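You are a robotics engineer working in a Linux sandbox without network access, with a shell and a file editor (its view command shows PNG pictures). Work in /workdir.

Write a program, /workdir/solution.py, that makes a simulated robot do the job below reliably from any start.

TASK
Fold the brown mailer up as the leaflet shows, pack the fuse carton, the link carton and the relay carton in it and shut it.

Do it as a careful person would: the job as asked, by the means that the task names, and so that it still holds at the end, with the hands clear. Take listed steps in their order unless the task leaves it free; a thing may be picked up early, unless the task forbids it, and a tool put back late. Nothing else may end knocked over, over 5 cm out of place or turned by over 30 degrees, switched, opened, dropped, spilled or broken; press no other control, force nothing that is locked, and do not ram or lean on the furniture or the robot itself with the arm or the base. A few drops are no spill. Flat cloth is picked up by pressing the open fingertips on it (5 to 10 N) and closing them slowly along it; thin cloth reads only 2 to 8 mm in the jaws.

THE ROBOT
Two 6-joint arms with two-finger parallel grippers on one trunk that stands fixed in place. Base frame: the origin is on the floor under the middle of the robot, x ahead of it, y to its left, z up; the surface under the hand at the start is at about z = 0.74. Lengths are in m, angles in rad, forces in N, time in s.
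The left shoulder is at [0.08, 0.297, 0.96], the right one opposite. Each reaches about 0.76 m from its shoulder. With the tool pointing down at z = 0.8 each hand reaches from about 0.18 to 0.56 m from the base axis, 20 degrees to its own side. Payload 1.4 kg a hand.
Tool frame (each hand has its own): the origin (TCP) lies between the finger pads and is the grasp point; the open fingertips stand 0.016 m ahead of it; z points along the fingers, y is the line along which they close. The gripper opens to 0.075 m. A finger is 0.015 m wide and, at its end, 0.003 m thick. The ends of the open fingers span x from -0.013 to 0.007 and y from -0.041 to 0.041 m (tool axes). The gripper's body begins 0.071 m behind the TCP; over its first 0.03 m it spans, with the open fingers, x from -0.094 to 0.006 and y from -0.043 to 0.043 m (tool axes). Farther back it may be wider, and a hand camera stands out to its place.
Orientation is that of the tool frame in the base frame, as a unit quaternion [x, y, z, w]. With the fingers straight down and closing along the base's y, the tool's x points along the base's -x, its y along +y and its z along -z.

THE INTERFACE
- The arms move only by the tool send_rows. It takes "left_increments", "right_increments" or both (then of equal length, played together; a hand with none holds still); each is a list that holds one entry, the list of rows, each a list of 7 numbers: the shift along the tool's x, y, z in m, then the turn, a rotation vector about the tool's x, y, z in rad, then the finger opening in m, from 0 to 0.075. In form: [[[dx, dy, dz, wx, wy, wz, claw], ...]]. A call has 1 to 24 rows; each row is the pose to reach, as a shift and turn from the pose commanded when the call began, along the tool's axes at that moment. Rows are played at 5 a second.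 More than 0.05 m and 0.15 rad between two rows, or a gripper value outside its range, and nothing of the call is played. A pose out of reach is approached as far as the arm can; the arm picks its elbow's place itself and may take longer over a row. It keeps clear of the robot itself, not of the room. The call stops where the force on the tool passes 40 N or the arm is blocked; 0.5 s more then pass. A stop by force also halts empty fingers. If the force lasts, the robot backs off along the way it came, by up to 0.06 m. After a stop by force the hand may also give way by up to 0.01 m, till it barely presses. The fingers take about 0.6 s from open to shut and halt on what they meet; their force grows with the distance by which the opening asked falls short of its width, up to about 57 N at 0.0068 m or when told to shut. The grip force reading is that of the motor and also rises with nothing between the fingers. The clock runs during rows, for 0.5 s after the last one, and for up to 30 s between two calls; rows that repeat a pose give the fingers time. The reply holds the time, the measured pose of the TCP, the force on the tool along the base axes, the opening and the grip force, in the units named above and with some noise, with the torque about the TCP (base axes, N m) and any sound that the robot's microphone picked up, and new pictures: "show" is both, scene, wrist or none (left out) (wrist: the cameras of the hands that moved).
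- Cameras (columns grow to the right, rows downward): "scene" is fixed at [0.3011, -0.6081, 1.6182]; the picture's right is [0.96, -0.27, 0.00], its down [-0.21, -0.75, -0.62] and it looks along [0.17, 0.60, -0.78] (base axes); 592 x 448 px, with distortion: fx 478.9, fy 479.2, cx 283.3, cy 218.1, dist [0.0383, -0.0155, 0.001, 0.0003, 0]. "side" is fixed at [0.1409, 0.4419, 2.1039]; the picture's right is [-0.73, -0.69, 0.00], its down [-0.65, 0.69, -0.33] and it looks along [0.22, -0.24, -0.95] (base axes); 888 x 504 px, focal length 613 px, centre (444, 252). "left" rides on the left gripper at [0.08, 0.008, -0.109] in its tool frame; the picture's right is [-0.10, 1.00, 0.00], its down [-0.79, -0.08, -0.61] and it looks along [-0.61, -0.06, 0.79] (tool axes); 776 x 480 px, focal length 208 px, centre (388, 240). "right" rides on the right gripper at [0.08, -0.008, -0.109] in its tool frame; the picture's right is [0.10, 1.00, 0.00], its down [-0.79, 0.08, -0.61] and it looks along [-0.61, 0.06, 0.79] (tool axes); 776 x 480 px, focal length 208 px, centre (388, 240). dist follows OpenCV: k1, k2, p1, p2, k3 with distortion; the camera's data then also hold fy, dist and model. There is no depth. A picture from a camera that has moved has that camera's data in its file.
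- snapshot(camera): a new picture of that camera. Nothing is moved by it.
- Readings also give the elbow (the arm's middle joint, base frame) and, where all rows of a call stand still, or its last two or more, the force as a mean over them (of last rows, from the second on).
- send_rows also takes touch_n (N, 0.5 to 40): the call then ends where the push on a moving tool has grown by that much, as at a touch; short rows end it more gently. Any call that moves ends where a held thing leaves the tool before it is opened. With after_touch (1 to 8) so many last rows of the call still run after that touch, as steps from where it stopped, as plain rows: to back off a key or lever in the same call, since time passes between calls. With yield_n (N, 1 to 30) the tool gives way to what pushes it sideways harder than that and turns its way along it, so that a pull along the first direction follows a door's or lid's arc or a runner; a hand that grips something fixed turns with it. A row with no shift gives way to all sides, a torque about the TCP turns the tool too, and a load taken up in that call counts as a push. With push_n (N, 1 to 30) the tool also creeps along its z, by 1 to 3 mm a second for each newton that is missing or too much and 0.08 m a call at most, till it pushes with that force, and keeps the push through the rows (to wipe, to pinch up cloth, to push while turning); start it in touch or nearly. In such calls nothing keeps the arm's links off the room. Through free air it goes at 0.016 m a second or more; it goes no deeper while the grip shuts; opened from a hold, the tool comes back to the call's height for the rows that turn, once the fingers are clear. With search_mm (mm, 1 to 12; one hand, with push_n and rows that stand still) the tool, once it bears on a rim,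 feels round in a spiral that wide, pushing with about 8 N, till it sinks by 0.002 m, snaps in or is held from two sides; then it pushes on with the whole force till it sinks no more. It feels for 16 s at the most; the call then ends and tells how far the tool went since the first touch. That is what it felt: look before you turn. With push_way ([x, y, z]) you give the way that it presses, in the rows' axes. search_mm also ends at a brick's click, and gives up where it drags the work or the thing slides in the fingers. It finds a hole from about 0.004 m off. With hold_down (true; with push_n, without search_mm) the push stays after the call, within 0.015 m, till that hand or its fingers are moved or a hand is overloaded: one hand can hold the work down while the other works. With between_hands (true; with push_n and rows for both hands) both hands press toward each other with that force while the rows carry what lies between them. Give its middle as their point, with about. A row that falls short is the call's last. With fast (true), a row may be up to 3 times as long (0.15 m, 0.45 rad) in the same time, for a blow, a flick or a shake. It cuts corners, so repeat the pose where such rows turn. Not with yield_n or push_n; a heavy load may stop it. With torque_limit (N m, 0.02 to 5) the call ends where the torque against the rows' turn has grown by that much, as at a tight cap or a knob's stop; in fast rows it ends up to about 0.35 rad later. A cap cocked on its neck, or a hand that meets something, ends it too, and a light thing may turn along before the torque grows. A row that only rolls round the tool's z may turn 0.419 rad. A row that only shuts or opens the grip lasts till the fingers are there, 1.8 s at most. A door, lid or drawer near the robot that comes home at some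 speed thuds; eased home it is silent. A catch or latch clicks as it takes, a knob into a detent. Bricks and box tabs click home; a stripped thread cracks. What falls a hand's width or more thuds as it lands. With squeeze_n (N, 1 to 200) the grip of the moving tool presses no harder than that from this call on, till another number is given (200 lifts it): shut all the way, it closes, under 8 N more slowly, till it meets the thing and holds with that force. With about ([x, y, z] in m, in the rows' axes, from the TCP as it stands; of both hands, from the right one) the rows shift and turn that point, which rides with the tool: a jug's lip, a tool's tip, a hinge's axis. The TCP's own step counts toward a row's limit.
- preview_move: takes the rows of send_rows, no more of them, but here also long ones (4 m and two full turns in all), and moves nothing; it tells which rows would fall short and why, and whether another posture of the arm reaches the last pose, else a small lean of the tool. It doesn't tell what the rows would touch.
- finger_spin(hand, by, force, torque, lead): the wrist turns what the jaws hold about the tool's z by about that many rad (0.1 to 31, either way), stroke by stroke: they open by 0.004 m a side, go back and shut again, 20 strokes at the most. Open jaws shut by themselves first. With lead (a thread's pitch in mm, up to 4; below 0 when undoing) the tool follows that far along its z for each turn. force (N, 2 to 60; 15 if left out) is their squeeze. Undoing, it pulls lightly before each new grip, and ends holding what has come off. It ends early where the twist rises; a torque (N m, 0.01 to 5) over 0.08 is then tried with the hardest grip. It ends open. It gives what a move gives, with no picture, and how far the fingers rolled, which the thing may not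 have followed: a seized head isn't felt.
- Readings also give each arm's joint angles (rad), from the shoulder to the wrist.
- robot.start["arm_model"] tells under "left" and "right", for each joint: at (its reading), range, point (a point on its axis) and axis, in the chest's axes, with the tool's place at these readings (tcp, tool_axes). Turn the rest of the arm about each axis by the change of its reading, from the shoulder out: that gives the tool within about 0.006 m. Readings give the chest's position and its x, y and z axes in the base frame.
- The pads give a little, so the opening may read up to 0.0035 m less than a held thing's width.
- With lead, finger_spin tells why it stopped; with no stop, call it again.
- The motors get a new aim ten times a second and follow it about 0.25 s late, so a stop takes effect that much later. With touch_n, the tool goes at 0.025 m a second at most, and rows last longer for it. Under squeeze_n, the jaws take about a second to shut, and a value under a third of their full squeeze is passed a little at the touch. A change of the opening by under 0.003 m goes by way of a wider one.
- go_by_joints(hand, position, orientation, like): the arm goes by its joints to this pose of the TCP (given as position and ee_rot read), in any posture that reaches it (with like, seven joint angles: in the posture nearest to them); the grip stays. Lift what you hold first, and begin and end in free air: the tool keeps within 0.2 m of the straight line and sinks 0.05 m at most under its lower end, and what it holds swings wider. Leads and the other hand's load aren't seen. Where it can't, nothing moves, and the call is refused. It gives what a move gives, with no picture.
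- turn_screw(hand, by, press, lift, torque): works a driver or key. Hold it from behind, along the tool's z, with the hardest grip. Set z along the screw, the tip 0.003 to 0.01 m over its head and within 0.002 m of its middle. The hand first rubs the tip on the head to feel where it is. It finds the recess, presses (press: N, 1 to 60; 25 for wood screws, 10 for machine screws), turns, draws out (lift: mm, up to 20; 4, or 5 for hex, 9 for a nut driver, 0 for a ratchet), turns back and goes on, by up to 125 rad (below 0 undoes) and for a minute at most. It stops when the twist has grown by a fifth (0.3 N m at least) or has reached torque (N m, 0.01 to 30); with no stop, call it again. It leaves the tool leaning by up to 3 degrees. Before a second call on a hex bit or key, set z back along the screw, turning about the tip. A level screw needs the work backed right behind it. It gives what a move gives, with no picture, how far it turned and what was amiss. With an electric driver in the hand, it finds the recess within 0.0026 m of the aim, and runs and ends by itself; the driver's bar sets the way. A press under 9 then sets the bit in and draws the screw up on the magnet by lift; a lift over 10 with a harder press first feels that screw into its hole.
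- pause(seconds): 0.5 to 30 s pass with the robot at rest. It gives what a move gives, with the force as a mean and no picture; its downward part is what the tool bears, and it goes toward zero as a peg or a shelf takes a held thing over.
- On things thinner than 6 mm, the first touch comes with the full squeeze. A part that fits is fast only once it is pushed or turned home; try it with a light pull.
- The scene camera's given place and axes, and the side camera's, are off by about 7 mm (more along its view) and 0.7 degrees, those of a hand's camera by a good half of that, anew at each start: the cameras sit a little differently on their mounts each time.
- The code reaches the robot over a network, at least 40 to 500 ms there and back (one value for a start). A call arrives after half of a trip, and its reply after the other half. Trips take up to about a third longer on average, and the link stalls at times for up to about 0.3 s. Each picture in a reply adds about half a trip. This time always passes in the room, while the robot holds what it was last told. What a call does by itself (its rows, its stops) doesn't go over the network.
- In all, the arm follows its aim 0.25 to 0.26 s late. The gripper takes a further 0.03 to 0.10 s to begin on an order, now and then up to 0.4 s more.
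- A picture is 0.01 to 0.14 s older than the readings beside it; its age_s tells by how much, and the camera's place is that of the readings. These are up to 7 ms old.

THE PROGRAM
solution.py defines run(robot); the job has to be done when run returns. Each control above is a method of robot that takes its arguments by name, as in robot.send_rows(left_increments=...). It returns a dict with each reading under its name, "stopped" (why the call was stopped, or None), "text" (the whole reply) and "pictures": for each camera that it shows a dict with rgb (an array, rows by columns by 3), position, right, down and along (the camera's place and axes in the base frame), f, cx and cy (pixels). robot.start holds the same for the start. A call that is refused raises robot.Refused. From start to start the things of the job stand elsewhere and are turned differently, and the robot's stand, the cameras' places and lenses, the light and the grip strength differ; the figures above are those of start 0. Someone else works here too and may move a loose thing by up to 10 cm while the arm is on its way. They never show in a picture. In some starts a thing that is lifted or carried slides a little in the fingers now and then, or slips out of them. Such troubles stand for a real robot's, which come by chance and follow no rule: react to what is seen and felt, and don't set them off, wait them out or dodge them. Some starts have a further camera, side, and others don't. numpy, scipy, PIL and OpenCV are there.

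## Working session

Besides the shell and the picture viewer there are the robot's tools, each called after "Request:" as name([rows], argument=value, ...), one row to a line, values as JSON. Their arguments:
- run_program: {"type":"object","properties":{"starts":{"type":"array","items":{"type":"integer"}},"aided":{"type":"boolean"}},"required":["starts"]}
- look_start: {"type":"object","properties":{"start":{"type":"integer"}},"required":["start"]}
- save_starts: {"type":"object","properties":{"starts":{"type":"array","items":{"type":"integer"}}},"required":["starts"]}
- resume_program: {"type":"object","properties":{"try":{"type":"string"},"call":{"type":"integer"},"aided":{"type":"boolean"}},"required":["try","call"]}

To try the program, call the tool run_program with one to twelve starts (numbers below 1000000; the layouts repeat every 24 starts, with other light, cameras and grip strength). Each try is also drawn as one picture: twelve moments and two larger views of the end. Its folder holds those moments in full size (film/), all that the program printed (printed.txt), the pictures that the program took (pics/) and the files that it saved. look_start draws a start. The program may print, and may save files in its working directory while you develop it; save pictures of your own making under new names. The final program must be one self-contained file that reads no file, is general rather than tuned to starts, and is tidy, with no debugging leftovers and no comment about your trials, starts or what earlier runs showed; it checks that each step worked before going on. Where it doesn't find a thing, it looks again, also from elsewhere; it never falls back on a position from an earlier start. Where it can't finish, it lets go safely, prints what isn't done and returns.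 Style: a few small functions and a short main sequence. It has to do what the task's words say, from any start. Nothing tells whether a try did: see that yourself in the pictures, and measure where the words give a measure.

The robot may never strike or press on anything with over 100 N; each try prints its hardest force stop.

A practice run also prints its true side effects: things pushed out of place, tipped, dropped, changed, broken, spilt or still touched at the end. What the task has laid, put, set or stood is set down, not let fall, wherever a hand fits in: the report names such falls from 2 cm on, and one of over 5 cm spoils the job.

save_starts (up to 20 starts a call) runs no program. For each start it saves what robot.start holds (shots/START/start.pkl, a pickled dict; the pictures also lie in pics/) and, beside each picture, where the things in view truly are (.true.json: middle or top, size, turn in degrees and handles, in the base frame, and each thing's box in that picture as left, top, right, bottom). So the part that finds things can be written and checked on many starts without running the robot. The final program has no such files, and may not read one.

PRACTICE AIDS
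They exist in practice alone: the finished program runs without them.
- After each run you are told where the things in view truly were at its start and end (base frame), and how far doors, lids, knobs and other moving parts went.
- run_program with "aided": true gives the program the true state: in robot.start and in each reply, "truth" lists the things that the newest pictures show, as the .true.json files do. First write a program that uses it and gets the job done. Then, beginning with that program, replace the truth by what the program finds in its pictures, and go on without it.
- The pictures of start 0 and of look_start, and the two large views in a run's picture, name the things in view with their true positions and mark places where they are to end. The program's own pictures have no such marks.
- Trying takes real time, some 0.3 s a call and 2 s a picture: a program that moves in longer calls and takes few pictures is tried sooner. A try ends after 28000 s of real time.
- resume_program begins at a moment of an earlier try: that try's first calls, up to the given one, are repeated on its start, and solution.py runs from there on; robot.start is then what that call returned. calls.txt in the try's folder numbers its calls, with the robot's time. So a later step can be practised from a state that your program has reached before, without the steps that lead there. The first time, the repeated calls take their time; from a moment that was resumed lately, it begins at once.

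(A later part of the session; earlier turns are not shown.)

Request:
run_program(starts=[72,73,74,75,76,77,78,79,80,81,82,83])

```text
start 72: the program ran to its end; ended at 1202 s after 582 calls; force stops 0; side effects: none; picture: runs/075_start72/film.png
truly, at the start (base frame, m): brown mailer middle [0.402, 0.108, 0.741], turned -116.0 degrees; fuse carton middle [0.311, 0.349, 0.754], turned 74.0 degrees; brown mailer inside top [0.406, 0.106, 0.743], turned -116.0 degrees; link carton middle [0.508, -0.333, 0.752], turned 77.0 degrees; relay carton middle [0.404, 0.368, 0.755], turned -100.0 degrees; brown mailer right front ear middle [0.267, 0.033, 0.741], turned to -0.0 degrees (shut 90.0, open 0.0); brown mailer right wall top middle [0.329, -0.045, 0.741], turned to 0.0 degrees (shut 90.0, open 0.0); brown mailer right outer wall middle [0.344, -0.014, 0.741], turned to -0.0 degrees (shut 90.0, open 0.0); brown mailer right inner wall middle [0.314, -0.076, 0.741], turned to 0.0 degrees (shut 90.0, open 0.0); brown mailer left front ear middle [0.377, 0.26, 0.741], turned to -0.0 degrees (shut 90.0, open 0.0); brown mailer left inner wall middle [0.491, 0.292, 0.741], turned to 0.0 degrees (shut 90.0, open 0.0); brown mailer left wall top middle [0.476, 0.261, 0.741], turned to 0.0 degrees (shut 90.0, open 0.0); brown mailer left outer wall middle [0.461, 0.229, 0.741], turned to -0.0 degrees (shut 90.0, open 0.0); brown mailer front wall middle [0.321, 0.147, 0.741], turned to 0.0 degrees (shut 90.0, open 0.0); brown mailer right back ear middle [0.428, -0.045, 0.741], turned to 0.0 degrees (shut 90.0, open 0.0); brown mailer back wall middle [0.484, 0.068, 0.741], turned to -0.0 degrees (shut 90.0, open 0.0)
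truly, at the end (base frame, m): brown mailer middle [0.427, 0.012, 0.741], turned -92.0 degrees; fuse carton middle [0.43, 0.063, 0.757], turned -2.0 degrees; link carton middle [0.426, -0.035, 0.755], turned -1.0 degrees; relay carton middle [0.429, 0.015, 0.758], turned 177.0 degrees; brown mailer left wall top middle [0.43, 0.112, 0.805], turned to 89.9 degrees (shut 90.0, open 0.0); brown mailer left front ear middle [0.397, 0.113, 0.772], turned to 89.5 degrees (shut 90.0, open 0.0); brown mailer left outer wall middle [0.43, 0.116, 0.773], turned to 89.6 degrees (shut 90.0, open 0.0); brown mailer right wall top middle [0.424, -0.088, 0.804], turned to 90.9 degrees (shut 90.0, open 0.0); brown mailer left inner wall middle [0.43, 0.108, 0.774], turned to 89.5 degrees (shut 90.0, open 0.0); brown mailer left lid wing middle [0.429, 0.101, 0.781], turned to 97.5 degrees (shut 90.0, open 0.0); brown mailer right front ear middle [0.391, -0.087, 0.772], turned to 89.6 degrees (shut 90.0, open 0.0); brown mailer right outer wall middle [0.424, -0.091, 0.773], turned to 89.6 degrees (shut 90.0, open 0.0); brown mailer left back ear middle [0.462, 0.111, 0.771], turned to 89.5 degrees (shut 90.0, open 0.0); brown mailer right inner wall middle [0.424, -0.084, 0.773], turned to 88.5 degrees (shut 90.0, open 0.0); brown mailer right lid wing middle [0.424, -0.077, 0.781], turned to 98.3 degrees (shut 90.0, open 0.0); brown mailer right back ear middle [0.456, -0.089, 0.771], turned to 89.5 degrees (shut 90.0, open 0.0)
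truly, parts that move: brown mailer right front ear turns from 90 (shut) to 0 (open) degrees: -0 at the start, -5.8 to 153.4 on the way, 89.6 at the end; brown mailer right wall top turns from 90 (shut) to 0 (open) degrees: 0 at the start, -0.1 to 92.3 on the way, 90.9 at the end; brown mailer right outer wall turns from 90 (shut) to 0 (open) degrees: -0 at the start, -1 to 90.6 on the way, 89.6 at the end; brown mailer right inner wall turns from 90 (shut) to 0 (open) degrees: 0 at the start, -0.1 to 110.7 on the way, 88.5 at the end; brown mailer left front ear turns from 90 (shut) to 0 (open) degrees: -0 at the start, -5.8 to 153.8 on the way, 89.5 at the end; brown mailer left inner wall turns from 90 (shut) to 0 (open) degrees: 0 at the start, 0 to 110.7 on the way, 89.5 at the end; brown mailer left wall top turns from 90 (shut) to 0 (open) degrees: 0 at the start, -0.1 to 98.9 on the way, 89.9 at the end; brown mailer left outer wall turns from 90 (shut) to 0 (open) degrees: -0 at the start, -0.1 to 90.4 on the way, 89.6 at the end
The mailer is folded, packed and shut.

start 73: the program ran to its end; ended at 1203 s after 585 calls; force stops 0; side effects: none; picture: runs/075_start73/film.png
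truly, at the start (base frame, m): brown mailer middle [0.408, 0.05, 0.741], turned -85.0 degrees; fuse carton middle [0.682, 0.345, 0.754], turned 134.0 degrees; brown mailer inside top [0.412, 0.051, 0.743], turned -85.0 degrees; link carton middle [0.565, -0.184, 0.752], turned 76.0 degrees; relay carton middle [0.396, 0.428, 0.755], turned -178.0 degrees; brown mailer right front ear middle [0.33, -0.083, 0.741], turned to -0.0 degrees (shut 90.0, open 0.0); brown mailer front wall middle [0.318, 0.042, 0.741], turned to 0.0 degrees (shut 90.0, open 0.0); brown mailer right outer wall middle [0.419, -0.084, 0.741], turned to -0.0 degrees (shut 90.0, open 0.0); brown mailer right wall top middle [0.422, -0.119, 0.741], turned to 0.0 degrees (shut 90.0, open 0.0); brown mailer right inner wall middle [0.425, -0.153, 0.741], turned to 0.0 degrees (shut 90.0, open 0.0); brown mailer left front ear middle [0.308, 0.168, 0.741], turned to -0.0 degrees (shut 90.0, open 0.0); brown mailer left inner wall middle [0.39, 0.254, 0.741], turned to 0.0 degrees (shut 90.0, open 0.0); brown mailer left wall top middle [0.393, 0.219, 0.741], turned to 0.0 degrees (shut 90.0, open 0.0); brown mailer left outer wall middle [0.396, 0.185, 0.741], turned to -0.0 degrees (shut 90.0, open 0.0); brown mailer right back ear middle [0.507, -0.068, 0.741], turned to 0.0 degrees (shut 90.0, open 0.0); brown mailer back wall middle [0.498, 0.058, 0.741], turned to -0.0 degrees (shut 90.0, open 0.0)
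truly, at the end (base frame, m): brown mailer middle [0.418, 0.005, 0.741], turned -87.0 degrees; fuse carton middle [0.418, 0.058, 0.757], turned -178.0 degrees; link carton middle [0.422, -0.041, 0.755], turned -177.0 degrees; brown mailer left wall top middle [0.413, 0.105, 0.805], turned to 86.1 degrees (shut 90.0, open 0.0); brown mailer left front ear middle [0.38, 0.103, 0.772], turned to 89.5 degrees (shut 90.0, open 0.0); brown mailer left outer wall middle [0.413, 0.108, 0.773], turned to 89.6 degrees (shut 90.0, open 0.0); brown mailer right wall top middle [0.423, -0.095, 0.804], turned to 92.8 degrees (shut 90.0, open 0.0); brown mailer left inner wall middle [0.413, 0.101, 0.774], turned to 93.3 degrees (shut 90.0, open 0.0); brown mailer left lid wing middle [0.414, 0.094, 0.779], turned to 97.3 degrees (shut 90.0, open 0.0); brown mailer right outer wall middle [0.423, -0.099, 0.773], turned to 89.6 degrees (shut 90.0, open 0.0); brown mailer left back ear middle [0.445, 0.106, 0.771], turned to 89.5 degrees (shut 90.0, open 0.0); brown mailer right inner wall middle [0.423, -0.092, 0.773], turned to 86.6 degrees (shut 90.0, open 0.0); brown mailer right lid wing middle [0.423, -0.085, 0.779], turned to 95.9 degrees (shut 90.0, open 0.0); brown mailer right back ear middle [0.455, -0.094, 0.771], turned to 89.5 degrees (shut 90.0, open 0.0); brown mailer lid middle [0.418, 0.005, 0.802], turned to 91.0 degrees (shut 90.0, open 0.0); brown mailer front wall middle [0.359, 0.002, 0.773], turned to 89.1 degrees (shut 90.0, open 0.0)
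truly, parts that move: brown mailer right front ear turns from 90 (shut) to 0 (open) degrees: -0 at the start, -5.5 to 152.7 on the way, 89.5 at the end; brown mailer front wall turns from 90 (shut) to 0 (open) degrees: 0 at the start, 0 to 138.5 on the way, 89.1 at the end; brown mailer right outer wall turns from 90 (shut) to 0 (open) degrees: -0 at the start, -0.1 to 90.4 on the way, 89.6 at the end; brown mailer right wall top turns from 90 (shut) to 0 (open) degrees: 0 at the start, 0 to 99.1 on the way, 92.8 at the end; brown mailer right inner wall turns from 90 (shut) to 0 (open) degrees: 0 at the start, -0.1 to 99.8 on the way, 86.6 at the end; brown mailer left front ear turns from 90 (shut) to 0 (open) degrees: -0 at the start, -5.5 to 151.1 on the way, 89.5 at the end; brown mailer left inner wall turns from 90 (shut) to 0 (open) degrees: 0 at the start, 0 to 109.7 on the way, 93.3 at the end; brown mailer left wall top turns from 90 (shut) to 0 (open) degrees: 0 at the start, -0.1 to 91.9 on the way, 86.1 at the end
The mailer is folded, packed and shut.

start 74: the program ran to its end; ended at 1321 s after 562 calls; force stops 0; side effects: none; picture: runs/075_start74/film.png
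truly, at the start (base frame, m): brown mailer middle [0.465, -0.159, 0.741], turned 36.0 degrees; fuse carton middle [0.461, 0.355, 0.754], turned 167.0 degrees; brown mailer inside top [0.463, -0.156, 0.743], turned 36.0 degrees; link carton middle [0.507, -0.381, 0.752], turned 100.0 degrees; relay carton middle [0.352, 0.233, 0.755], turned 105.0 degrees; brown mailer tuck flap middle [0.309, 0.055, 0.741], turned to -0.0 degrees (shut 90.0, open 0.0); brown mailer left outer wall middle [0.356, -0.239, 0.741], turned to -0.0 degrees (shut 90.0, open 0.0); brown mailer left back ear middle [0.311, -0.161, 0.741], turned to 0.0 degrees (shut 90.0, open 0.0); brown mailer left wall top middle [0.328, -0.259, 0.741], turned to -0.0 degrees (shut 90.0, open 0.0); brown mailer left inner wall middle [0.3, -0.279, 0.741], turned to 0.0 degrees (shut 90.0, open 0.0); brown mailer lid middle [0.36, -0.014, 0.741], turned to -0.0 degrees (shut 90.0, open 0.0); brown mailer left front ear middle [0.415, -0.305, 0.741], turned to -0.0 degrees (shut 90.0, open 0.0); brown mailer right lid wing middle [0.452, 0.054, 0.741], turned to 0.0 degrees (shut 90.0, open 0.0); brown mailer back wall middle [0.412, -0.086, 0.741], turned to -0.0 degrees (shut 90.0, open 0.0); brown mailer left lid wing middle [0.266, -0.081, 0.741], turned to 0.0 degrees (shut 90.0, open 0.0); brown mailer front wall middle [0.518, -0.232, 0.741], turned to 0.0 degrees (shut 90.0, open 0.0)
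truly, at the end (base frame, m): brown mailer middle [0.427, -0.002, 0.741], turned -89.0 degrees; fuse carton middle [0.429, 0.05, 0.757], turned 180.0 degrees; brown mailer inside top [0.431, -0.002, 0.743], turned -89.0 degrees; link carton middle [0.43, -0.047, 0.755], turned -179.0 degrees; relay carton middle [0.43, 0.004, 0.758], turned -179.0 degrees; brown mailer left wall top middle [0.426, 0.098, 0.804], turned to 90.7 degrees (shut 90.0, open 0.0); brown mailer right wall top middle [0.429, -0.102, 0.805], turned to 89.6 degrees (shut 90.0, open 0.0); brown mailer right front ear middle [0.395, -0.102, 0.772], turned to 89.6 degrees (shut 90.0, open 0.0); brown mailer left outer wall middle [0.426, 0.102, 0.773], turned to 89.6 degrees (shut 90.0, open 0.0); brown mailer right outer wall middle [0.429, -0.105, 0.773], turned to 89.6 degrees (shut 90.0, open 0.0); brown mailer left inner wall middle [0.426, 0.094, 0.773], turned to 88.6 degrees (shut 90.0, open 0.0); brown mailer right inner wall middle [0.429, -0.098, 0.774], turned to 89.7 degrees (shut 90.0, open 0.0); brown mailer left lid wing middle [0.426, 0.088, 0.779], turned to 95.8 degrees (shut 90.0, open 0.0); brown mailer right lid wing middle [0.429, -0.092, 0.779], turned to 95.8 degrees (shut 90.0, open 0.0); brown mailer left back ear middle [0.458, 0.099, 0.771], turned to 89.5 degrees (shut 90.0, open 0.0); brown mailer right back ear middle [0.461, -0.102, 0.771], turned to 89.5 degrees (shut 90.0, open 0.0)
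truly, parts that move: brown mailer tuck flap turns from 90 (shut) to 0 (open) degrees: -0 at the start, -31.3 to 117.2 on the way, 88.6 at the end; brown mailer left outer wall turns from 90 (shut) to 0 (open) degrees: -0 at the start, -0.1 to 90.5 on the way, 89.6 at the end; brown mailer left back ear turns from 90 (shut) to 0 (open) degrees: 0 at the start, -3.1 to 144.8 on the way, 89.5 at the end; brown mailer left wall top turns from 90 (shut) to 0 (open) degrees: -0 at the start, -0 to 91.5 on the way, 90.7 at the end; brown mailer left inner wall turns from 90 (shut) to 0 (open) degrees: 0 at the start, 0 to 109.2 on the way, 88.6 at the end; brown mailer lid turns from 90 (shut) to 0 (open) degrees: -0 at the start, -24.5 to 91.3 on the way, 91 at the end; brown mailer left front ear turns from 90 (shut) to 0 (open) degrees: -0 at the start, -4.7 to 153.2 on the way, 89.5 at the end; brown mailer right lid wing turns from 90 (shut) to 0 (open) degrees: 0 at the start, -0.1 to 163.8 on the way, 95.8 at the end
The mailer is folded, packed and shut.

start 75: the program ran to its end; ended at 1380 s after 604 calls; force stops 0; side effects: none; picture: runs/075_start75/film.png
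truly, at the start (base frame, m): brown mailer middle [0.526, -0.142, 0.741], turned 86.0 degrees; fuse carton middle [0.387, 0.174, 0.754], turned 133.0 degrees; brown mailer inside top [0.522, -0.141, 0.743], turned 86.0 degrees; link carton middle [0.449, -0.539, 0.752], turned -143.0 degrees; relay carton middle [0.591, 0.246, 0.755], turned 27.0 degrees; brown mailer left lid wing middle [0.339, -0.246, 0.741], turned to 0.0 degrees (shut 90.0, open 0.0); brown mailer right lid wing middle [0.353, -0.015, 0.741], turned to 0.0 degrees (shut 90.0, open 0.0); brown mailer lid middle [0.347, -0.13, 0.741], turned to -0.0 degrees (shut 90.0, open 0.0); brown mailer left back ear middle [0.429, -0.262, 0.741], turned to 0.0 degrees (shut 90.0, open 0.0); brown mailer tuck flap middle [0.261, -0.125, 0.741], turned to -0.0 degrees (shut 90.0, open 0.0); brown mailer right back ear middle [0.444, -0.01, 0.741], turned to 0.0 degrees (shut 90.0, open 0.0); brown mailer back wall middle [0.435, -0.136, 0.741], turned to -0.0 degrees (shut 90.0, open 0.0); brown mailer left outer wall middle [0.517, -0.276, 0.741], turned to -0.0 degrees (shut 90.0, open 0.0); brown mailer left wall top middle [0.515, -0.311, 0.741], turned to 0.0 degrees (shut 90.0, open 0.0); brown mailer right inner wall middle [0.538, 0.062, 0.741], turned to 0.0 degrees (shut 90.0, open 0.0); brown mailer right wall top middle [0.536, 0.028, 0.741], turned to 0.0 degrees (shut 90.0, open 0.0)
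truly, at the end (base frame, m): brown mailer middle [0.431, 0.002, 0.741], turned -92.0 degrees; fuse carton middle [0.433, 0.055, 0.757], turned 178.0 degrees; link carton middle [0.433, -0.046, 0.755], turned 179.0 degrees; relay carton middle [0.433, 0.007, 0.758], turned -2.0 degrees; brown mailer left wall top middle [0.434, 0.102, 0.804], turned to 92.9 degrees (shut 90.0, open 0.0); brown mailer right wall top middle [0.428, -0.098, 0.804], turned to 93.5 degrees (shut 90.0, open 0.0); brown mailer left front ear middle [0.401, 0.103, 0.772], turned to 89.5 degrees (shut 90.0, open 0.0); brown mailer right front ear middle [0.395, -0.097, 0.772], turned to 89.5 degrees (shut 90.0, open 0.0); brown mailer left outer wall middle [0.434, 0.105, 0.773], turned to 89.6 degrees (shut 90.0, open 0.0); brown mailer right outer wall middle [0.428, -0.102, 0.773], turned to 89.6 degrees (shut 90.0, open 0.0); brown mailer left inner wall middle [0.434, 0.098, 0.773], turned to 86.5 degrees (shut 90.0, open 0.0); brown mailer left lid wing middle [0.434, 0.091, 0.779], turned to 95.9 degrees (shut 90.0, open 0.0); brown mailer right inner wall middle [0.428, -0.094, 0.773], turned to 85.8 degrees (shut 90.0, open 0.0); brown mailer right lid wing middle [0.429, -0.087, 0.779], turned to 97.5 degrees (shut 90.0, open 0.0); brown mailer left back ear middle [0.466, 0.101, 0.771], turned to 89.5 degrees (shut 90.0, open 0.0); brown mailer front wall middle [0.371, 0.004, 0.773], turned to 89.1 degrees (shut 90.0, open 0.0)
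truly, parts that move: brown mailer left lid wing turns from 90 (shut) to 0 (open) degrees: 0 at the start, 0 to 165.2 on the way, 95.9 at the end; brown mailer right lid wing turns from 90 (shut) to 0 (open) degrees: 0 at the start, -0.1 to 165.5 on the way, 97.5 at the end; brown mailer lid turns from 90 (shut) to 0 (open) degrees: -0 at the start, -26.4 to 91.6 on the way, 91 at the end; brown mailer left back ear turns from 90 (shut) to 0 (open) degrees: 0 at the start, -3 to 145.3 on the way, 89.5 at the end; brown mailer tuck flap turns from 90 (shut) to 0 (open) degrees: -0 at the start, -30.6 to 115.7 on the way, 88.6 at the end; brown mailer right back ear turns from 90 (shut) to 0 (open) degrees: 0 at the start, -1.3 to 140.6 on the way, 89.5 at the end; brown mailer back wall turns from 90 (shut) to 0 (open) degrees: -0 at the start, -0.1 to 136.5 on the way, 91.2 at the end; brown mailer left outer wall turns from 90 (shut) to 0 (open) degrees: -0 at the start, -1.3 to 90.4 on the way, 89.6 at the end
park: the link carton is not in the fingers
The mailer is folded, packed and shut.

start 76: the program ran to its end; ended at 1192 s after 547 calls; force stops 0; side effects: none; picture: runs/075_start76/film.png
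truly, at the start (base frame, m): brown mailer middle [0.526, -0.055, 0.741], turned 145.0 degrees; fuse carton middle [0.503, 0.199, 0.754], turned -69.0 degrees; brown mailer inside top [0.524, -0.058, 0.743], turned 145.0 degrees; link carton middle [0.604, -0.403, 0.752], turned 178.0 degrees; relay carton middle [0.351, 0.305, 0.755], turned -78.0 degrees; brown mailer right inner wall middle [0.36, 0.064, 0.741], turned to 0.0 degrees (shut 90.0, open 0.0); brown mailer right wall top middle [0.388, 0.044, 0.741], turned to 0.0 degrees (shut 90.0, open 0.0); brown mailer right outer wall middle [0.416, 0.024, 0.741], turned to -0.0 degrees (shut 90.0, open 0.0); brown mailer right front ear middle [0.475, 0.091, 0.741], turned to -0.0 degrees (shut 90.0, open 0.0); brown mailer right back ear middle [0.372, -0.054, 0.741], turned to 0.0 degrees (shut 90.0, open 0.0); brown mailer tuck flap middle [0.373, -0.27, 0.741], turned to -0.0 degrees (shut 90.0, open 0.0); brown mailer right lid wing middle [0.328, -0.135, 0.741], turned to 0.0 degrees (shut 90.0, open 0.0); brown mailer front wall middle [0.579, 0.019, 0.741], turned to 0.0 degrees (shut 90.0, open 0.0); brown mailer back wall middle [0.474, -0.128, 0.741], turned to -0.0 degrees (shut 90.0, open 0.0); brown mailer lid middle [0.422, -0.201, 0.741], turned to -0.0 degrees (shut 90.0, open 0.0); brown mailer left lid wing middle [0.516, -0.268, 0.741], turned to 0.0 degrees (shut 90.0, open 0.0)
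truly, at the end (base frame, m): brown mailer middle [0.43, -0.007, 0.741], turned -88.0 degrees; fuse carton middle [0.43, 0.045, 0.757], turned 2.0 degrees; brown mailer inside top [0.434, -0.007, 0.743], turned -88.0 degrees; link carton middle [0.433, -0.054, 0.755], turned -177.0 degrees; relay carton middle [0.431, -0.003, 0.758], turned 2.0 degrees; brown mailer left wall top middle [0.427, 0.093, 0.805], turned to 83.7 degrees (shut 90.0, open 0.0); brown mailer right wall top middle [0.434, -0.107, 0.804], turned to 91.7 degrees (shut 90.0, open 0.0); brown mailer right front ear middle [0.401, -0.108, 0.772], turned to 89.7 degrees (shut 90.0, open 0.0); brown mailer left front ear middle [0.393, 0.092, 0.772], turned to 89.5 degrees (shut 90.0, open 0.0); brown mailer left outer wall middle [0.426, 0.096, 0.773], turned to 89.6 degrees (shut 90.0, open 0.0); brown mailer right outer wall middle [0.434, -0.11, 0.773], turned to 89.6 degrees (shut 90.0, open 0.0); brown mailer left inner wall middle [0.427, 0.089, 0.774], turned to 95.6 degrees (shut 90.0, open 0.0); brown mailer right inner wall middle [0.434, -0.103, 0.773], turned to 87.6 degrees (shut 90.0, open 0.0); brown mailer right lid wing middle [0.434, -0.096, 0.779], turned to 96.8 degrees (shut 90.0, open 0.0); brown mailer left lid wing middle [0.427, 0.081, 0.779], turned to 99.2 degrees (shut 90.0, open 0.0); brown mailer left back ear middle [0.459, 0.094, 0.771], turned to 89.5 degrees (shut 90.0, open 0.0)
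truly, parts that move: brown mailer right inner wall turns from 90 (shut) to 0 (open) degrees: 0 at the start, 0 to 110.5 on the way, 87.6 at the end; brown mailer right wall top turns from 90 (shut) to 0 (open) degrees: 0 at the start, -0.1 to 92.8 on the way, 91.7 at the end; brown mailer right outer wall turns from 90 (shut) to 0 (open) degrees: -0 at the start, -0 to 90.5 on the way, 89.6 at the end; brown mailer right front ear turns from 90 (shut) to 0 (open) degrees: -0 at the start, -5.2 to 153.9 on the way, 89.7 at the end; brown mailer right back ear turns from 90 (shut) to 0 (open) degrees: 0 at the start, -3 to 146.1 on the way, 90 at the end; brown mailer tuck flap turns from 90 (shut) to 0 (open) degrees: -0 at the start, -30.6 to 115.5 on the way, 88.5 at the end; brown mailer right lid wing turns from 90 (shut) to 0 (open) degrees: 0 at the start, 0 to 164.4 on the way, 96.8 at the end; brown mailer front wall turns from 90 (shut) to 0 (open) degrees: 0 at the start, 0 to 138.3 on the way, 89.2 at the end
The mailer is folded, packed and shut.

start 77: the program ran to its end; ended at 1282 s after 588 calls; force stops 0; side effects: none; picture: runs/075_start77/film.png
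truly, at the start (base frame, m): brown mailer middle [0.525, 0.057, 0.741], turned 75.0 degrees; fuse carton middle [0.427, 0.364, 0.754], turned 167.0 degrees; brown mailer inside top [0.522, 0.058, 0.743], turned 75.0 degrees; link carton middle [0.402, -0.235, 0.752], turned -168.0 degrees; relay carton middle [0.574, 0.366, 0.755], turned -50.0 degrees; brown mailer left lid wing middle [0.322, -0.009, 0.741], turned to 0.0 degrees (shut 90.0, open 0.0); brown mailer left back ear middle [0.407, -0.043, 0.741], turned to 0.0 degrees (shut 90.0, open 0.0); brown mailer right lid wing middle [0.381, 0.214, 0.741], turned to 0.0 degrees (shut 90.0, open 0.0); brown mailer left wall top middle [0.482, -0.108, 0.741], turned to 0.0 degrees (shut 90.0, open 0.0); brown mailer left inner wall middle [0.473, -0.141, 0.741], turned to 0.0 degrees (shut 90.0, open 0.0); brown mailer tuck flap middle [0.269, 0.124, 0.741], turned to -0.0 degrees (shut 90.0, open 0.0); brown mailer left outer wall middle [0.491, -0.074, 0.741], turned to -0.0 degrees (shut 90.0, open 0.0); brown mailer lid middle [0.352, 0.102, 0.741], turned to -0.0 degrees (shut 90.0, open 0.0); brown mailer back wall middle [0.438, 0.08, 0.741], turned to -0.0 degrees (shut 90.0, open 0.0); brown mailer right back ear middle [0.471, 0.201, 0.741], turned to 0.0 degrees (shut 90.0, open 0.0); brown mailer left front ear middle [0.579, -0.088, 0.741], turned to -0.0 degrees (shut 90.0, open 0.0)
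truly, at the end (base frame, m): brown mailer middle [0.419, 0.008, 0.741], turned -86.0 degrees; fuse carton middle [0.419, 0.059, 0.757], turned -177.0 degrees; brown mailer inside top [0.423, 0.008, 0.743], turned -86.0 degrees; relay carton middle [0.423, 0.012, 0.758], turned -177.0 degrees; brown mailer left wall top middle [0.413, 0.108, 0.804], turned to 92.9 degrees (shut 90.0, open 0.0); brown mailer left front ear middle [0.38, 0.106, 0.772], turned to 89.5 degrees (shut 90.0, open 0.0); brown mailer left outer wall middle [0.413, 0.111, 0.773], turned to 89.6 degrees (shut 90.0, open 0.0); brown mailer right wall top middle [0.426, -0.092, 0.804], turned to 93.0 degrees (shut 90.0, open 0.0); brown mailer left inner wall middle [0.413, 0.104, 0.773], turned to 86.4 degrees (shut 90.0, open 0.0); brown mailer right front ear middle [0.393, -0.094, 0.772], turned to 89.5 degrees (shut 90.0, open 0.0); brown mailer left lid wing middle [0.414, 0.096, 0.779], turned to 98.7 degrees (shut 90.0, open 0.0); brown mailer left back ear middle [0.445, 0.11, 0.771], turned to 89.5 degrees (shut 90.0, open 0.0); brown mailer right outer wall middle [0.426, -0.095, 0.773], turned to 89.6 degrees (shut 90.0, open 0.0); brown mailer right inner wall middle [0.426, -0.088, 0.773], turned to 86.4 degrees (shut 90.0, open 0.0); brown mailer right lid wing middle [0.426, -0.08, 0.779], turned to 98.2 degrees (shut 90.0, open 0.0); brown mailer right back ear middle [0.458, -0.09, 0.771], turned to 89.5 degrees (shut 90.0, open 0.0)
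truly, parts that move: brown mailer left lid wing turns from 90 (shut) to 0 (open) degrees: 0 at the start, 0 to 165.9 on the way, 98.7 at the end; brown mailer left back ear turns from 90 (shut) to 0 (open) degrees: 0 at the start, -2.9 to 145.1 on the way, 89.5 at the end; brown mailer right lid wing turns from 90 (shut) to 0 (open) degrees: 0 at the start, -0.1 to 165.7 on the way, 98.2 at the end; brown mailer left wall top turns from 90 (shut) to 0 (open) degrees: 0 at the start, -0.2 to 94.3 on the way, 92.9 at the end; brown mailer left inner wall turns from 90 (shut) to 0 (open) degrees: 0 at the start, 0 to 109.7 on the way, 86.4 at the end; brown mailer tuck flap turns from 90 (shut) to 0 (open) degrees: -0 at the start, -31.4 to 111.5 on the way, 88.5 at the end; brown mailer left outer wall turns from 90 (shut) to 0 (open) degrees: -0 at the start, -0.2 to 90.5 on the way, 89.6 at the end; brown mailer lid turns from 90 (shut) to 0 (open) degrees: -0 at the start, -24.9 to 91.1 on the way, 91.1 at the end
The mailer is folded, packed and shut.

start 78: the program ran to its end; ended at 1289 s after 567 calls; force stops 0; side effects: none; picture: runs/075_start78/film.png
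truly, at the start (base frame, m): brown mailer middle [0.479, 0.099, 0.741], turned -147.0 degrees; fuse carton middle [0.374, 0.313, 0.754], turned -170.0 degrees; brown mailer inside top [0.481, 0.095, 0.743], turned -147.0 degrees; link carton middle [0.296, -0.139, 0.752], turned 170.0 degrees; relay carton middle [0.62, 0.388, 0.755], turned -73.0 degrees; brown mailer right inner wall middle [0.309, -0.014, 0.741], turned to 0.0 degrees (shut 90.0, open 0.0); brown mailer right wall top middle [0.337, 0.005, 0.741], turned to 0.0 degrees (shut 90.0, open 0.0); brown mailer right outer wall middle [0.366, 0.024, 0.741], turned to -0.0 degrees (shut 90.0, open 0.0); brown mailer right front ear middle [0.324, 0.104, 0.741], turned to -0.0 degrees (shut 90.0, open 0.0); brown mailer front wall middle [0.429, 0.174, 0.741], turned to 0.0 degrees (shut 90.0, open 0.0); brown mailer right back ear middle [0.423, -0.045, 0.741], turned to 0.0 degrees (shut 90.0, open 0.0); brown mailer left front ear middle [0.535, 0.243, 0.741], turned to -0.0 degrees (shut 90.0, open 0.0); brown mailer right lid wing middle [0.482, -0.115, 0.741], turned to 0.0 degrees (shut 90.0, open 0.0); brown mailer back wall middle [0.529, 0.023, 0.741], turned to -0.0 degrees (shut 90.0, open 0.0); brown mailer left outer wall middle [0.591, 0.173, 0.741], turned to -0.0 degrees (shut 90.0, open 0.0); brown mailer lid middle [0.578, -0.051, 0.741], turned to -0.0 degrees (shut 90.0, open 0.0)
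truly, at the end (base frame, m): brown mailer middle [0.421, 0.019, 0.741], turned -89.0 degrees; fuse carton middle [0.424, 0.071, 0.757], turned -179.0 degrees; link carton middle [0.425, -0.029, 0.755], turned -179.0 degrees; relay carton middle [0.425, 0.023, 0.758], turned 1.0 degrees; brown mailer left wall top middle [0.42, 0.119, 0.804], turned to 93.1 degrees (shut 90.0, open 0.0); brown mailer left front ear middle [0.386, 0.118, 0.772], turned to 89.5 degrees (shut 90.0, open 0.0); brown mailer right wall top middle [0.423, -0.082, 0.804], turned to 92.1 degrees (shut 90.0, open 0.0); brown mailer left outer wall middle [0.42, 0.122, 0.773], turned to 89.6 degrees (shut 90.0, open 0.0); brown mailer right front ear middle [0.39, -0.082, 0.772], turned to 89.5 degrees (shut 90.0, open 0.0); brown mailer left inner wall middle [0.42, 0.115, 0.773], turned to 86.3 degrees (shut 90.0, open 0.0); brown mailer left lid wing middle [0.42, 0.107, 0.779], turned to 98.0 degrees (shut 90.0, open 0.0); brown mailer right outer wall middle [0.423, -0.085, 0.773], turned to 89.6 degrees (shut 90.0, open 0.0); brown mailer left back ear middle [0.452, 0.119, 0.771], turned to 89.5 degrees (shut 90.0, open 0.0); brown mailer right inner wall middle [0.423, -0.078, 0.773], turned to 87.2 degrees (shut 90.0, open 0.0); brown mailer right lid wing middle [0.423, -0.071, 0.779], turned to 97.0 degrees (shut 90.0, open 0.0); brown mailer front wall middle [0.362, 0.018, 0.773], turned to 89.1 degrees (shut 90.0, open 0.0)
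truly, parts that move: brown mailer right inner wall turns from 90 (shut) to 0 (open) degrees: 0 at the start, -0.1 to 110.1 on the way, 87.2 at the end; brown mailer right wall top turns from 90 (shut) to 0 (open) degrees: 0 at the start, -0.1 to 94 on the way, 92.1 at the end; brown mailer right outer wall turns from 90 (shut) to 0 (open) degrees: -0 at the start, -0 to 90.5 on the way, 89.6 at the end; brown mailer right front ear turns from 90 (shut) to 0 (open) degrees: -0 at the start, -4.6 to 153.9 on the way, 89.5 at the end; brown mailer front wall turns from 90 (shut) to 0 (open) degrees: 0 at the start, 0 to 137.9 on the way, 89.1 at the end; brown mailer right back ear turns from 90 (shut) to 0 (open) degrees: 0 at the start, -3.1 to 147.1 on the way, 89.5 at the end; brown mailer left front ear turns from 90 (shut) to 0 (open) degrees: -0 at the start, -4.6 to 154.1 on the way, 89.5 at the end; brown mailer right lid wing turns from 90 (shut) to 0 (open) degrees: 0 at the start, -0.1 to 164.4 on the way, 97 at the end
The mailer is folded, packed and shut.

start 79: the program ran to its end; ended at 1241 s after 592 calls; force stops 0; side effects: none; picture: runs/075_start79/film.png
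truly, at the start (base frame, m): brown mailer middle [0.374, -0.05, 0.741], turned -87.0 degrees; fuse carton middle [0.298, 0.295, 0.754], turned -63.0 degrees; brown mailer inside top [0.378, -0.05, 0.743], turned -87.0 degrees; link carton middle [0.342, -0.398, 0.752], turned 152.0 degrees; relay carton middle [0.579, 0.19, 0.755], turned 87.0 degrees; brown mailer right front ear middle [0.292, -0.181, 0.741], turned to -0.0 degrees (shut 90.0, open 0.0); brown mailer left wall top middle [0.366, 0.119, 0.741], turned to 0.0 degrees (shut 90.0, open 0.0); brown mailer left front ear middle [0.279, 0.071, 0.741], turned to -0.0 degrees (shut 90.0, open 0.0); brown mailer left outer wall middle [0.368, 0.085, 0.741], turned to -0.0 degrees (shut 90.0, open 0.0); brown mailer left inner wall middle [0.364, 0.154, 0.741], turned to 0.0 degrees (shut 90.0, open 0.0); brown mailer right outer wall middle [0.381, -0.185, 0.741], turned to -0.0 degrees (shut 90.0, open 0.0); brown mailer front wall middle [0.284, -0.055, 0.741], turned to 0.0 degrees (shut 90.0, open 0.0); brown mailer right wall top middle [0.383, -0.22, 0.741], turned to 0.0 degrees (shut 90.0, open 0.0); brown mailer right inner wall middle [0.385, -0.254, 0.741], turned to 0.0 degrees (shut 90.0, open 0.0); brown mailer left back ear middle [0.457, 0.08, 0.741], turned to 0.0 degrees (shut 90.0, open 0.0); brown mailer right back ear middle [0.47, -0.172, 0.741], turned to 0.0 degrees (shut 90.0, open 0.0)
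truly, at the end (base frame, m): brown mailer middle [0.428, 0.004, 0.741], turned -86.0 degrees; fuse carton middle [0.426, 0.056, 0.757], turned 3.0 degrees; brown mailer inside top [0.432, 0.004, 0.743], turned -86.0 degrees; link carton middle [0.436, -0.042, 0.755], turned -175.0 degrees; relay carton middle [0.43, 0.008, 0.758], turned 5.0 degrees; brown mailer left wall top middle [0.421, 0.104, 0.805], turned to 86.3 degrees (shut 90.0, open 0.0); brown mailer left front ear middle [0.388, 0.102, 0.772], turned to 89.5 degrees (shut 90.0, open 0.0); brown mailer left outer wall middle [0.421, 0.107, 0.773], turned to 89.6 degrees (shut 90.0, open 0.0); brown mailer right wall top middle [0.435, -0.096, 0.805], turned to 88.6 degrees (shut 90.0, open 0.0); brown mailer right front ear middle [0.402, -0.098, 0.772], turned to 89.5 degrees (shut 90.0, open 0.0); brown mailer left inner wall middle [0.421, 0.1, 0.774], turned to 93.0 degrees (shut 90.0, open 0.0); brown mailer left lid wing middle [0.422, 0.093, 0.779], turned to 97.5 degrees (shut 90.0, open 0.0); brown mailer right outer wall middle [0.435, -0.099, 0.773], turned to 89.6 degrees (shut 90.0, open 0.0); brown mailer left back ear middle [0.453, 0.106, 0.771], turned to 89.5 degrees (shut 90.0, open 0.0); brown mailer right inner wall middle [0.434, -0.092, 0.774], turned to 90.7 degrees (shut 90.0, open 0.0); brown mailer right lid wing middle [0.434, -0.085, 0.779], turned to 97.2 degrees (shut 90.0, open 0.0)
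truly, parts that move: brown mailer right front ear turns from 90 (shut) to 0 (open) degrees: -0 at the start, -6.1 to 151.9 on the way, 89.5 at the end; brown mailer left wall top turns from 90 (shut) to 0 (open) degrees: 0 at the start, -0.1 to 92.8 on the way, 86.3 at the end; brown mailer left front ear turns from 90 (shut) to 0 (open) degrees: -0 at the start, -6.1 to 152.4 on the way, 89.5 at the end; brown mailer left outer wall turns from 90 (shut) to 0 (open) degrees: -0 at the start, -0.2 to 90.5 on the way, 89.6 at the end; brown mailer left inner wall turns from 90 (shut) to 0 (open) degrees: 0 at the start, -0.1 to 110 on the way, 93 at the end; brown mailer right outer wall turns from 90 (shut) to 0 (open) degrees: -0 at the start, -0.1 to 90.5 on the way, 89.6 at the end; brown mailer front wall turns from 90 (shut) to 0 (open) degrees: 0 at the start, 0 to 138.9 on the way, 89.1 at the end; brown mailer right wall top turns from 90 (shut) to 0 (open) degrees: 0 at the start, 0 to 99.1 on the way, 88.6 at the end
park: the fuse carton is not in the fingers
The mailer is folded, packed and shut.

start 80: the program ran to its end; ended at 1192 s after 581 calls; force stops 0; side effects: none; picture: runs/075_start80/film.png
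truly, at the start (base frame, m): brown mailer middle [0.417, -0.091, 0.741], turned -111.0 degrees; fuse carton middle [0.49, 0.317, 0.754], turned 81.0 degrees; brown mailer inside top [0.421, -0.093, 0.743], turned -111.0 degrees; link carton middle [0.429, -0.424, 0.752], turned 53.0 degrees; relay carton middle [0.385, 0.239, 0.755], turned -139.0 degrees; brown mailer front wall middle [0.333, -0.059, 0.741], turned to 0.0 degrees (shut 90.0, open 0.0); brown mailer right front ear middle [0.288, -0.176, 0.741], turned to -0.0 degrees (shut 90.0, open 0.0); brown mailer right outer wall middle [0.368, -0.217, 0.741], turned to -0.0 degrees (shut 90.0, open 0.0); brown mailer right wall top middle [0.355, -0.25, 0.741], turned to 0.0 degrees (shut 90.0, open 0.0); brown mailer right inner wall middle [0.343, -0.282, 0.741], turned to 0.0 degrees (shut 90.0, open 0.0); brown mailer left front ear middle [0.38, 0.059, 0.741], turned to -0.0 degrees (shut 90.0, open 0.0); brown mailer back wall middle [0.501, -0.124, 0.741], turned to -0.0 degrees (shut 90.0, open 0.0); brown mailer right back ear middle [0.454, -0.241, 0.741], turned to 0.0 degrees (shut 90.0, open 0.0); brown mailer left outer wall middle [0.466, 0.034, 0.741], turned to -0.0 degrees (shut 90.0, open 0.0); brown mailer left wall top middle [0.479, 0.067, 0.741], turned to 0.0 degrees (shut 90.0, open 0.0); brown mailer left back ear middle [0.546, -0.006, 0.741], turned to 0.0 degrees (shut 90.0, open 0.0)
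truly, at the end (base frame, m): brown mailer middle [0.424, -0.003, 0.741], turned -94.0 degrees; fuse carton middle [0.427, 0.041, 0.757], turned -2.0 degrees; brown mailer inside top [0.428, -0.003, 0.743], turned -94.0 degrees; link carton middle [0.423, -0.054, 0.755], turned -3.0 degrees; relay carton middle [0.427, -0.006, 0.758], turned 177.0 degrees; brown mailer right wall top middle [0.417, -0.103, 0.804], turned to 91.5 degrees (shut 90.0, open 0.0); brown mailer left wall top middle [0.431, 0.097, 0.804], turned to 93.5 degrees (shut 90.0, open 0.0); brown mailer right front ear middle [0.384, -0.1, 0.772], turned to 89.5 degrees (shut 90.0, open 0.0); brown mailer left front ear middle [0.398, 0.099, 0.772], turned to 89.5 degrees (shut 90.0, open 0.0); brown mailer right outer wall middle [0.417, -0.106, 0.773], turned to 89.6 degrees (shut 90.0, open 0.0); brown mailer right inner wall middle [0.418, -0.099, 0.773], turned to 87.9 degrees (shut 90.0, open 0.0); brown mailer left outer wall middle [0.431, 0.101, 0.773], turned to 89.6 degrees (shut 90.0, open 0.0); brown mailer right lid wing middle [0.419, -0.091, 0.779], turned to 98.5 degrees (shut 90.0, open 0.0); brown mailer left inner wall middle [0.43, 0.093, 0.773], turned to 85.9 degrees (shut 90.0, open 0.0); brown mailer left lid wing middle [0.43, 0.086, 0.779], turned to 98.3 degrees (shut 90.0, open 0.0); brown mailer left back ear middle [0.463, 0.095, 0.771], turned to 89.5 degrees (shut 90.0, open 0.0)
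truly, parts that move: brown mailer front wall turns from 90 (shut) to 0 (open) degrees: 0 at the start, 0 to 138.2 on the way, 89.1 at the end; brown mailer right front ear turns from 90 (shut) to 0 (open) degrees: -0 at the start, -5.1 to 152.6 on the way, 89.5 at the end; brown mailer right outer wall turns from 90 (shut) to 0 (open) degrees: -0 at the start, -0.1 to 90.5 on the way, 89.6 at the end; brown mailer right wall top turns from 90 (shut) to 0 (open) degrees: 0 at the start, -0.1 to 92 on the way, 91.5 at the end; brown mailer right inner wall turns from 90 (shut) to 0 (open) degrees: 0 at the start, -0.1 to 111 on the way, 87.9 at the end; brown mailer left front ear turns from 90 (shut) to 0 (open) degrees: -0 at the start, -5.1 to 153.1 on the way, 89.5 at the end; brown mailer back wall turns from 90 (shut) to 0 (open) degrees: -0 at the start, -0.1 to 136.2 on the way, 91.2 at the end; brown mailer right back ear turns from 90 (shut) to 0 (open) degrees: 0 at the start, -2.6 to 145.1 on the way, 89.5 at the end
The mailer is folded, packed and shut.

start 81: the program ran to its end; ended at 1168 s after 563 calls; force stops 0; side effects: none; picture: runs/075_start81/film.png
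truly, at the start (base frame, m): brown mailer middle [0.512, -0.004, 0.741], turned 155.0 degrees; fuse carton middle [0.562, 0.26, 0.754], turned -122.0 degrees; brown mailer inside top [0.51, -0.007, 0.743], turned 155.0 degrees; link carton middle [0.574, -0.313, 0.752], turned 36.0 degrees; relay carton middle [0.39, 0.201, 0.755], turned 35.0 degrees; brown mailer right front ear middle [0.435, 0.131, 0.741], turned to -0.0 degrees (shut 90.0, open 0.0); brown mailer right inner wall middle [0.327, 0.083, 0.741], turned to -0.0 degrees (shut 90.0, open 0.0); brown mailer right wall top middle [0.358, 0.068, 0.741], turned to -0.0 degrees (shut 90.0, open 0.0); brown mailer right outer wall middle [0.389, 0.054, 0.741], turned to -0.0 degrees (shut 90.0, open 0.0); brown mailer right lid wing middle [0.331, -0.118, 0.741], turned to 0.0 degrees (shut 90.0, open 0.0); brown mailer right back ear middle [0.36, -0.031, 0.741], turned to 0.0 degrees (shut 90.0, open 0.0); brown mailer front wall middle [0.55, 0.078, 0.741], turned to 0.0 degrees (shut 90.0, open 0.0); brown mailer lid middle [0.436, -0.166, 0.741], turned to -0.0 degrees (shut 90.0, open 0.0); brown mailer tuck flap middle [0.4, -0.243, 0.741], turned to -0.0 degrees (shut 90.0, open 0.0); brown mailer back wall middle [0.473, -0.086, 0.741], turned to -0.0 degrees (shut 90.0, open 0.0); brown mailer left front ear middle [0.664, 0.024, 0.741], turned to -0.0 degrees (shut 90.0, open 0.0)
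truly, at the end (base frame, m): brown mailer middle [0.43, 0.008, 0.741], turned -89.0 degrees; fuse carton middle [0.434, 0.06, 0.757], turned -180.0 degrees; brown mailer inside top [0.434, 0.008, 0.743], turned -89.0 degrees; link carton middle [0.436, -0.04, 0.755], turned 3.0 degrees; relay carton middle [0.431, 0.011, 0.758], turned 1.0 degrees; brown mailer left wall top middle [0.427, 0.108, 0.805], turned to 81.1 degrees (shut 90.0, open 0.0); brown mailer left front ear middle [0.394, 0.107, 0.772], turned to 89.5 degrees (shut 90.0, open 0.0); brown mailer left outer wall middle [0.427, 0.111, 0.773], turned to 89.6 degrees (shut 90.0, open 0.0); brown mailer right wall top middle [0.432, -0.093, 0.805], turned to 89.8 degrees (shut 90.0, open 0.0); brown mailer left inner wall middle [0.427, 0.104, 0.775], turned to 98.2 degrees (shut 90.0, open 0.0); brown mailer right front ear middle [0.399, -0.093, 0.772], turned to 89.6 degrees (shut 90.0, open 0.0); brown mailer left lid wing middle [0.428, 0.096, 0.779], turned to 98.2 degrees (shut 90.0, open 0.0); brown mailer right outer wall middle [0.432, -0.096, 0.773], turned to 89.6 degrees (shut 90.0, open 0.0); brown mailer left back ear middle [0.459, 0.108, 0.771], turned to 89.5 degrees (shut 90.0, open 0.0); brown mailer right inner wall middle [0.432, -0.089, 0.774], turned to 89.5 degrees (shut 90.0, open 0.0); brown mailer right lid wing middle [0.432, -0.081, 0.779], turned to 97.2 degrees (shut 90.0, open 0.0)
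truly, parts that move: brown mailer right front ear turns from 90 (shut) to 0 (open) degrees: -0 at the start, -5.4 to 155.3 on the way, 89.6 at the end; brown mailer right inner wall turns from 90 (shut) to 0 (open) degrees: -0 at the start, -0 to 110.3 on the way, 89.5 at the end; brown mailer right wall top turns from 90 (shut) to 0 (open) degrees: -0 at the start, -0.1 to 90.9 on the way, 89.8 at the end; brown mailer right outer wall turns from 90 (shut) to 0 (open) degrees: -0 at the start, -0.9 to 90.5 on the way, 89.6 at the end; brown mailer right lid wing turns from 90 (shut) to 0 (open) degrees: 0 at the start, 0 to 164.8 on the way, 97.2 at the end; brown mailer right back ear turns from 90 (shut) to 0 (open) degrees: 0 at the start, -4.9 to 146.5 on the way, 89.5 at the end; brown mailer front wall turns from 90 (shut) to 0 (open) degrees: 0 at the start, 0 to 138.4 on the way, 89.5 at the end; brown mailer lid turns from 90 (shut) to 0 (open) degrees: -0 at the start, -22.5 to 91.5 on the way, 91 at the end
The mailer is folded, packed and shut.

start 82: the program ran to its end; ended at 1210 s after 587 calls; force stops 0; side effects: none; picture: runs/075_start82/film.png
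truly, at the start (base frame, m): brown mailer middle [0.446, -0.085, 0.741], turned -64.0 degrees; fuse carton middle [0.38, 0.196, 0.754], turned 23.0 degrees; brown mailer inside top [0.449, -0.084, 0.743], turned -64.0 degrees; link carton middle [0.479, -0.504, 0.752], turned -21.0 degrees; relay carton middle [0.515, 0.193, 0.755], turned -168.0 degrees; brown mailer left inner wall middle [0.358, 0.099, 0.741], turned to 0.0 degrees (shut 90.0, open 0.0); brown mailer left wall top middle [0.373, 0.068, 0.741], turned to 0.0 degrees (shut 90.0, open 0.0); brown mailer left outer wall middle [0.388, 0.036, 0.741], turned to -0.0 degrees (shut 90.0, open 0.0); brown mailer left front ear middle [0.311, -0.01, 0.741], turned to -0.0 degrees (shut 90.0, open 0.0); brown mailer left back ear middle [0.472, 0.067, 0.741], turned to 0.0 degrees (shut 90.0, open 0.0); brown mailer front wall middle [0.364, -0.124, 0.741], turned to 0.0 degrees (shut 90.0, open 0.0); brown mailer right front ear middle [0.42, -0.238, 0.741], turned to -0.0 degrees (shut 90.0, open 0.0); brown mailer left lid wing middle [0.559, 0.096, 0.741], turned to 0.0 degrees (shut 90.0, open 0.0); brown mailer back wall middle [0.528, -0.046, 0.741], turned to -0.0 degrees (shut 90.0, open 0.0); brown mailer right outer wall middle [0.504, -0.207, 0.741], turned to -0.0 degrees (shut 90.0, open 0.0); brown mailer lid middle [0.608, -0.008, 0.741], turned to -0.0 degrees (shut 90.0, open 0.0)
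truly, at the end (base frame, m): brown mailer middle [0.422, -0.002, 0.741], turned -87.0 degrees; brown mailer inside top [0.426, -0.002, 0.743], turned -87.0 degrees; link carton middle [0.427, -0.048, 0.755], turned 2.0 degrees; relay carton middle [0.426, 0.002, 0.758], turned -177.0 degrees; brown mailer left wall top middle [0.418, 0.098, 0.805], turned to 83.7 degrees (shut 90.0, open 0.0); brown mailer right wall top middle [0.427, -0.102, 0.804], turned to 92.8 degrees (shut 90.0, open 0.0); brown mailer left front ear middle [0.385, 0.096, 0.772], turned to 89.5 degrees (shut 90.0, open 0.0); brown mailer right front ear middle [0.393, -0.104, 0.772], turned to 89.6 degrees (shut 90.0, open 0.0); brown mailer left outer wall middle [0.418, 0.101, 0.773], turned to 89.6 degrees (shut 90.0, open 0.0); brown mailer right outer wall middle [0.427, -0.106, 0.773], turned to 89.6 degrees (shut 90.0, open 0.0); brown mailer left inner wall middle [0.418, 0.094, 0.774], turned to 95.6 degrees (shut 90.0, open 0.0); brown mailer left lid wing middle [0.419, 0.088, 0.779], turned to 94.6 degrees (shut 90.0, open 0.0); brown mailer right inner wall middle [0.426, -0.099, 0.773], turned to 86.5 degrees (shut 90.0, open 0.0); brown mailer right lid wing middle [0.427, -0.092, 0.779], turned to 94.9 degrees (shut 90.0, open 0.0); brown mailer left back ear middle [0.45, 0.099, 0.771], turned to 89.5 degrees (shut 90.0, open 0.0); brown mailer right back ear middle [0.459, -0.101, 0.771], turned to 89.5 degrees (shut 90.0, open 0.0)
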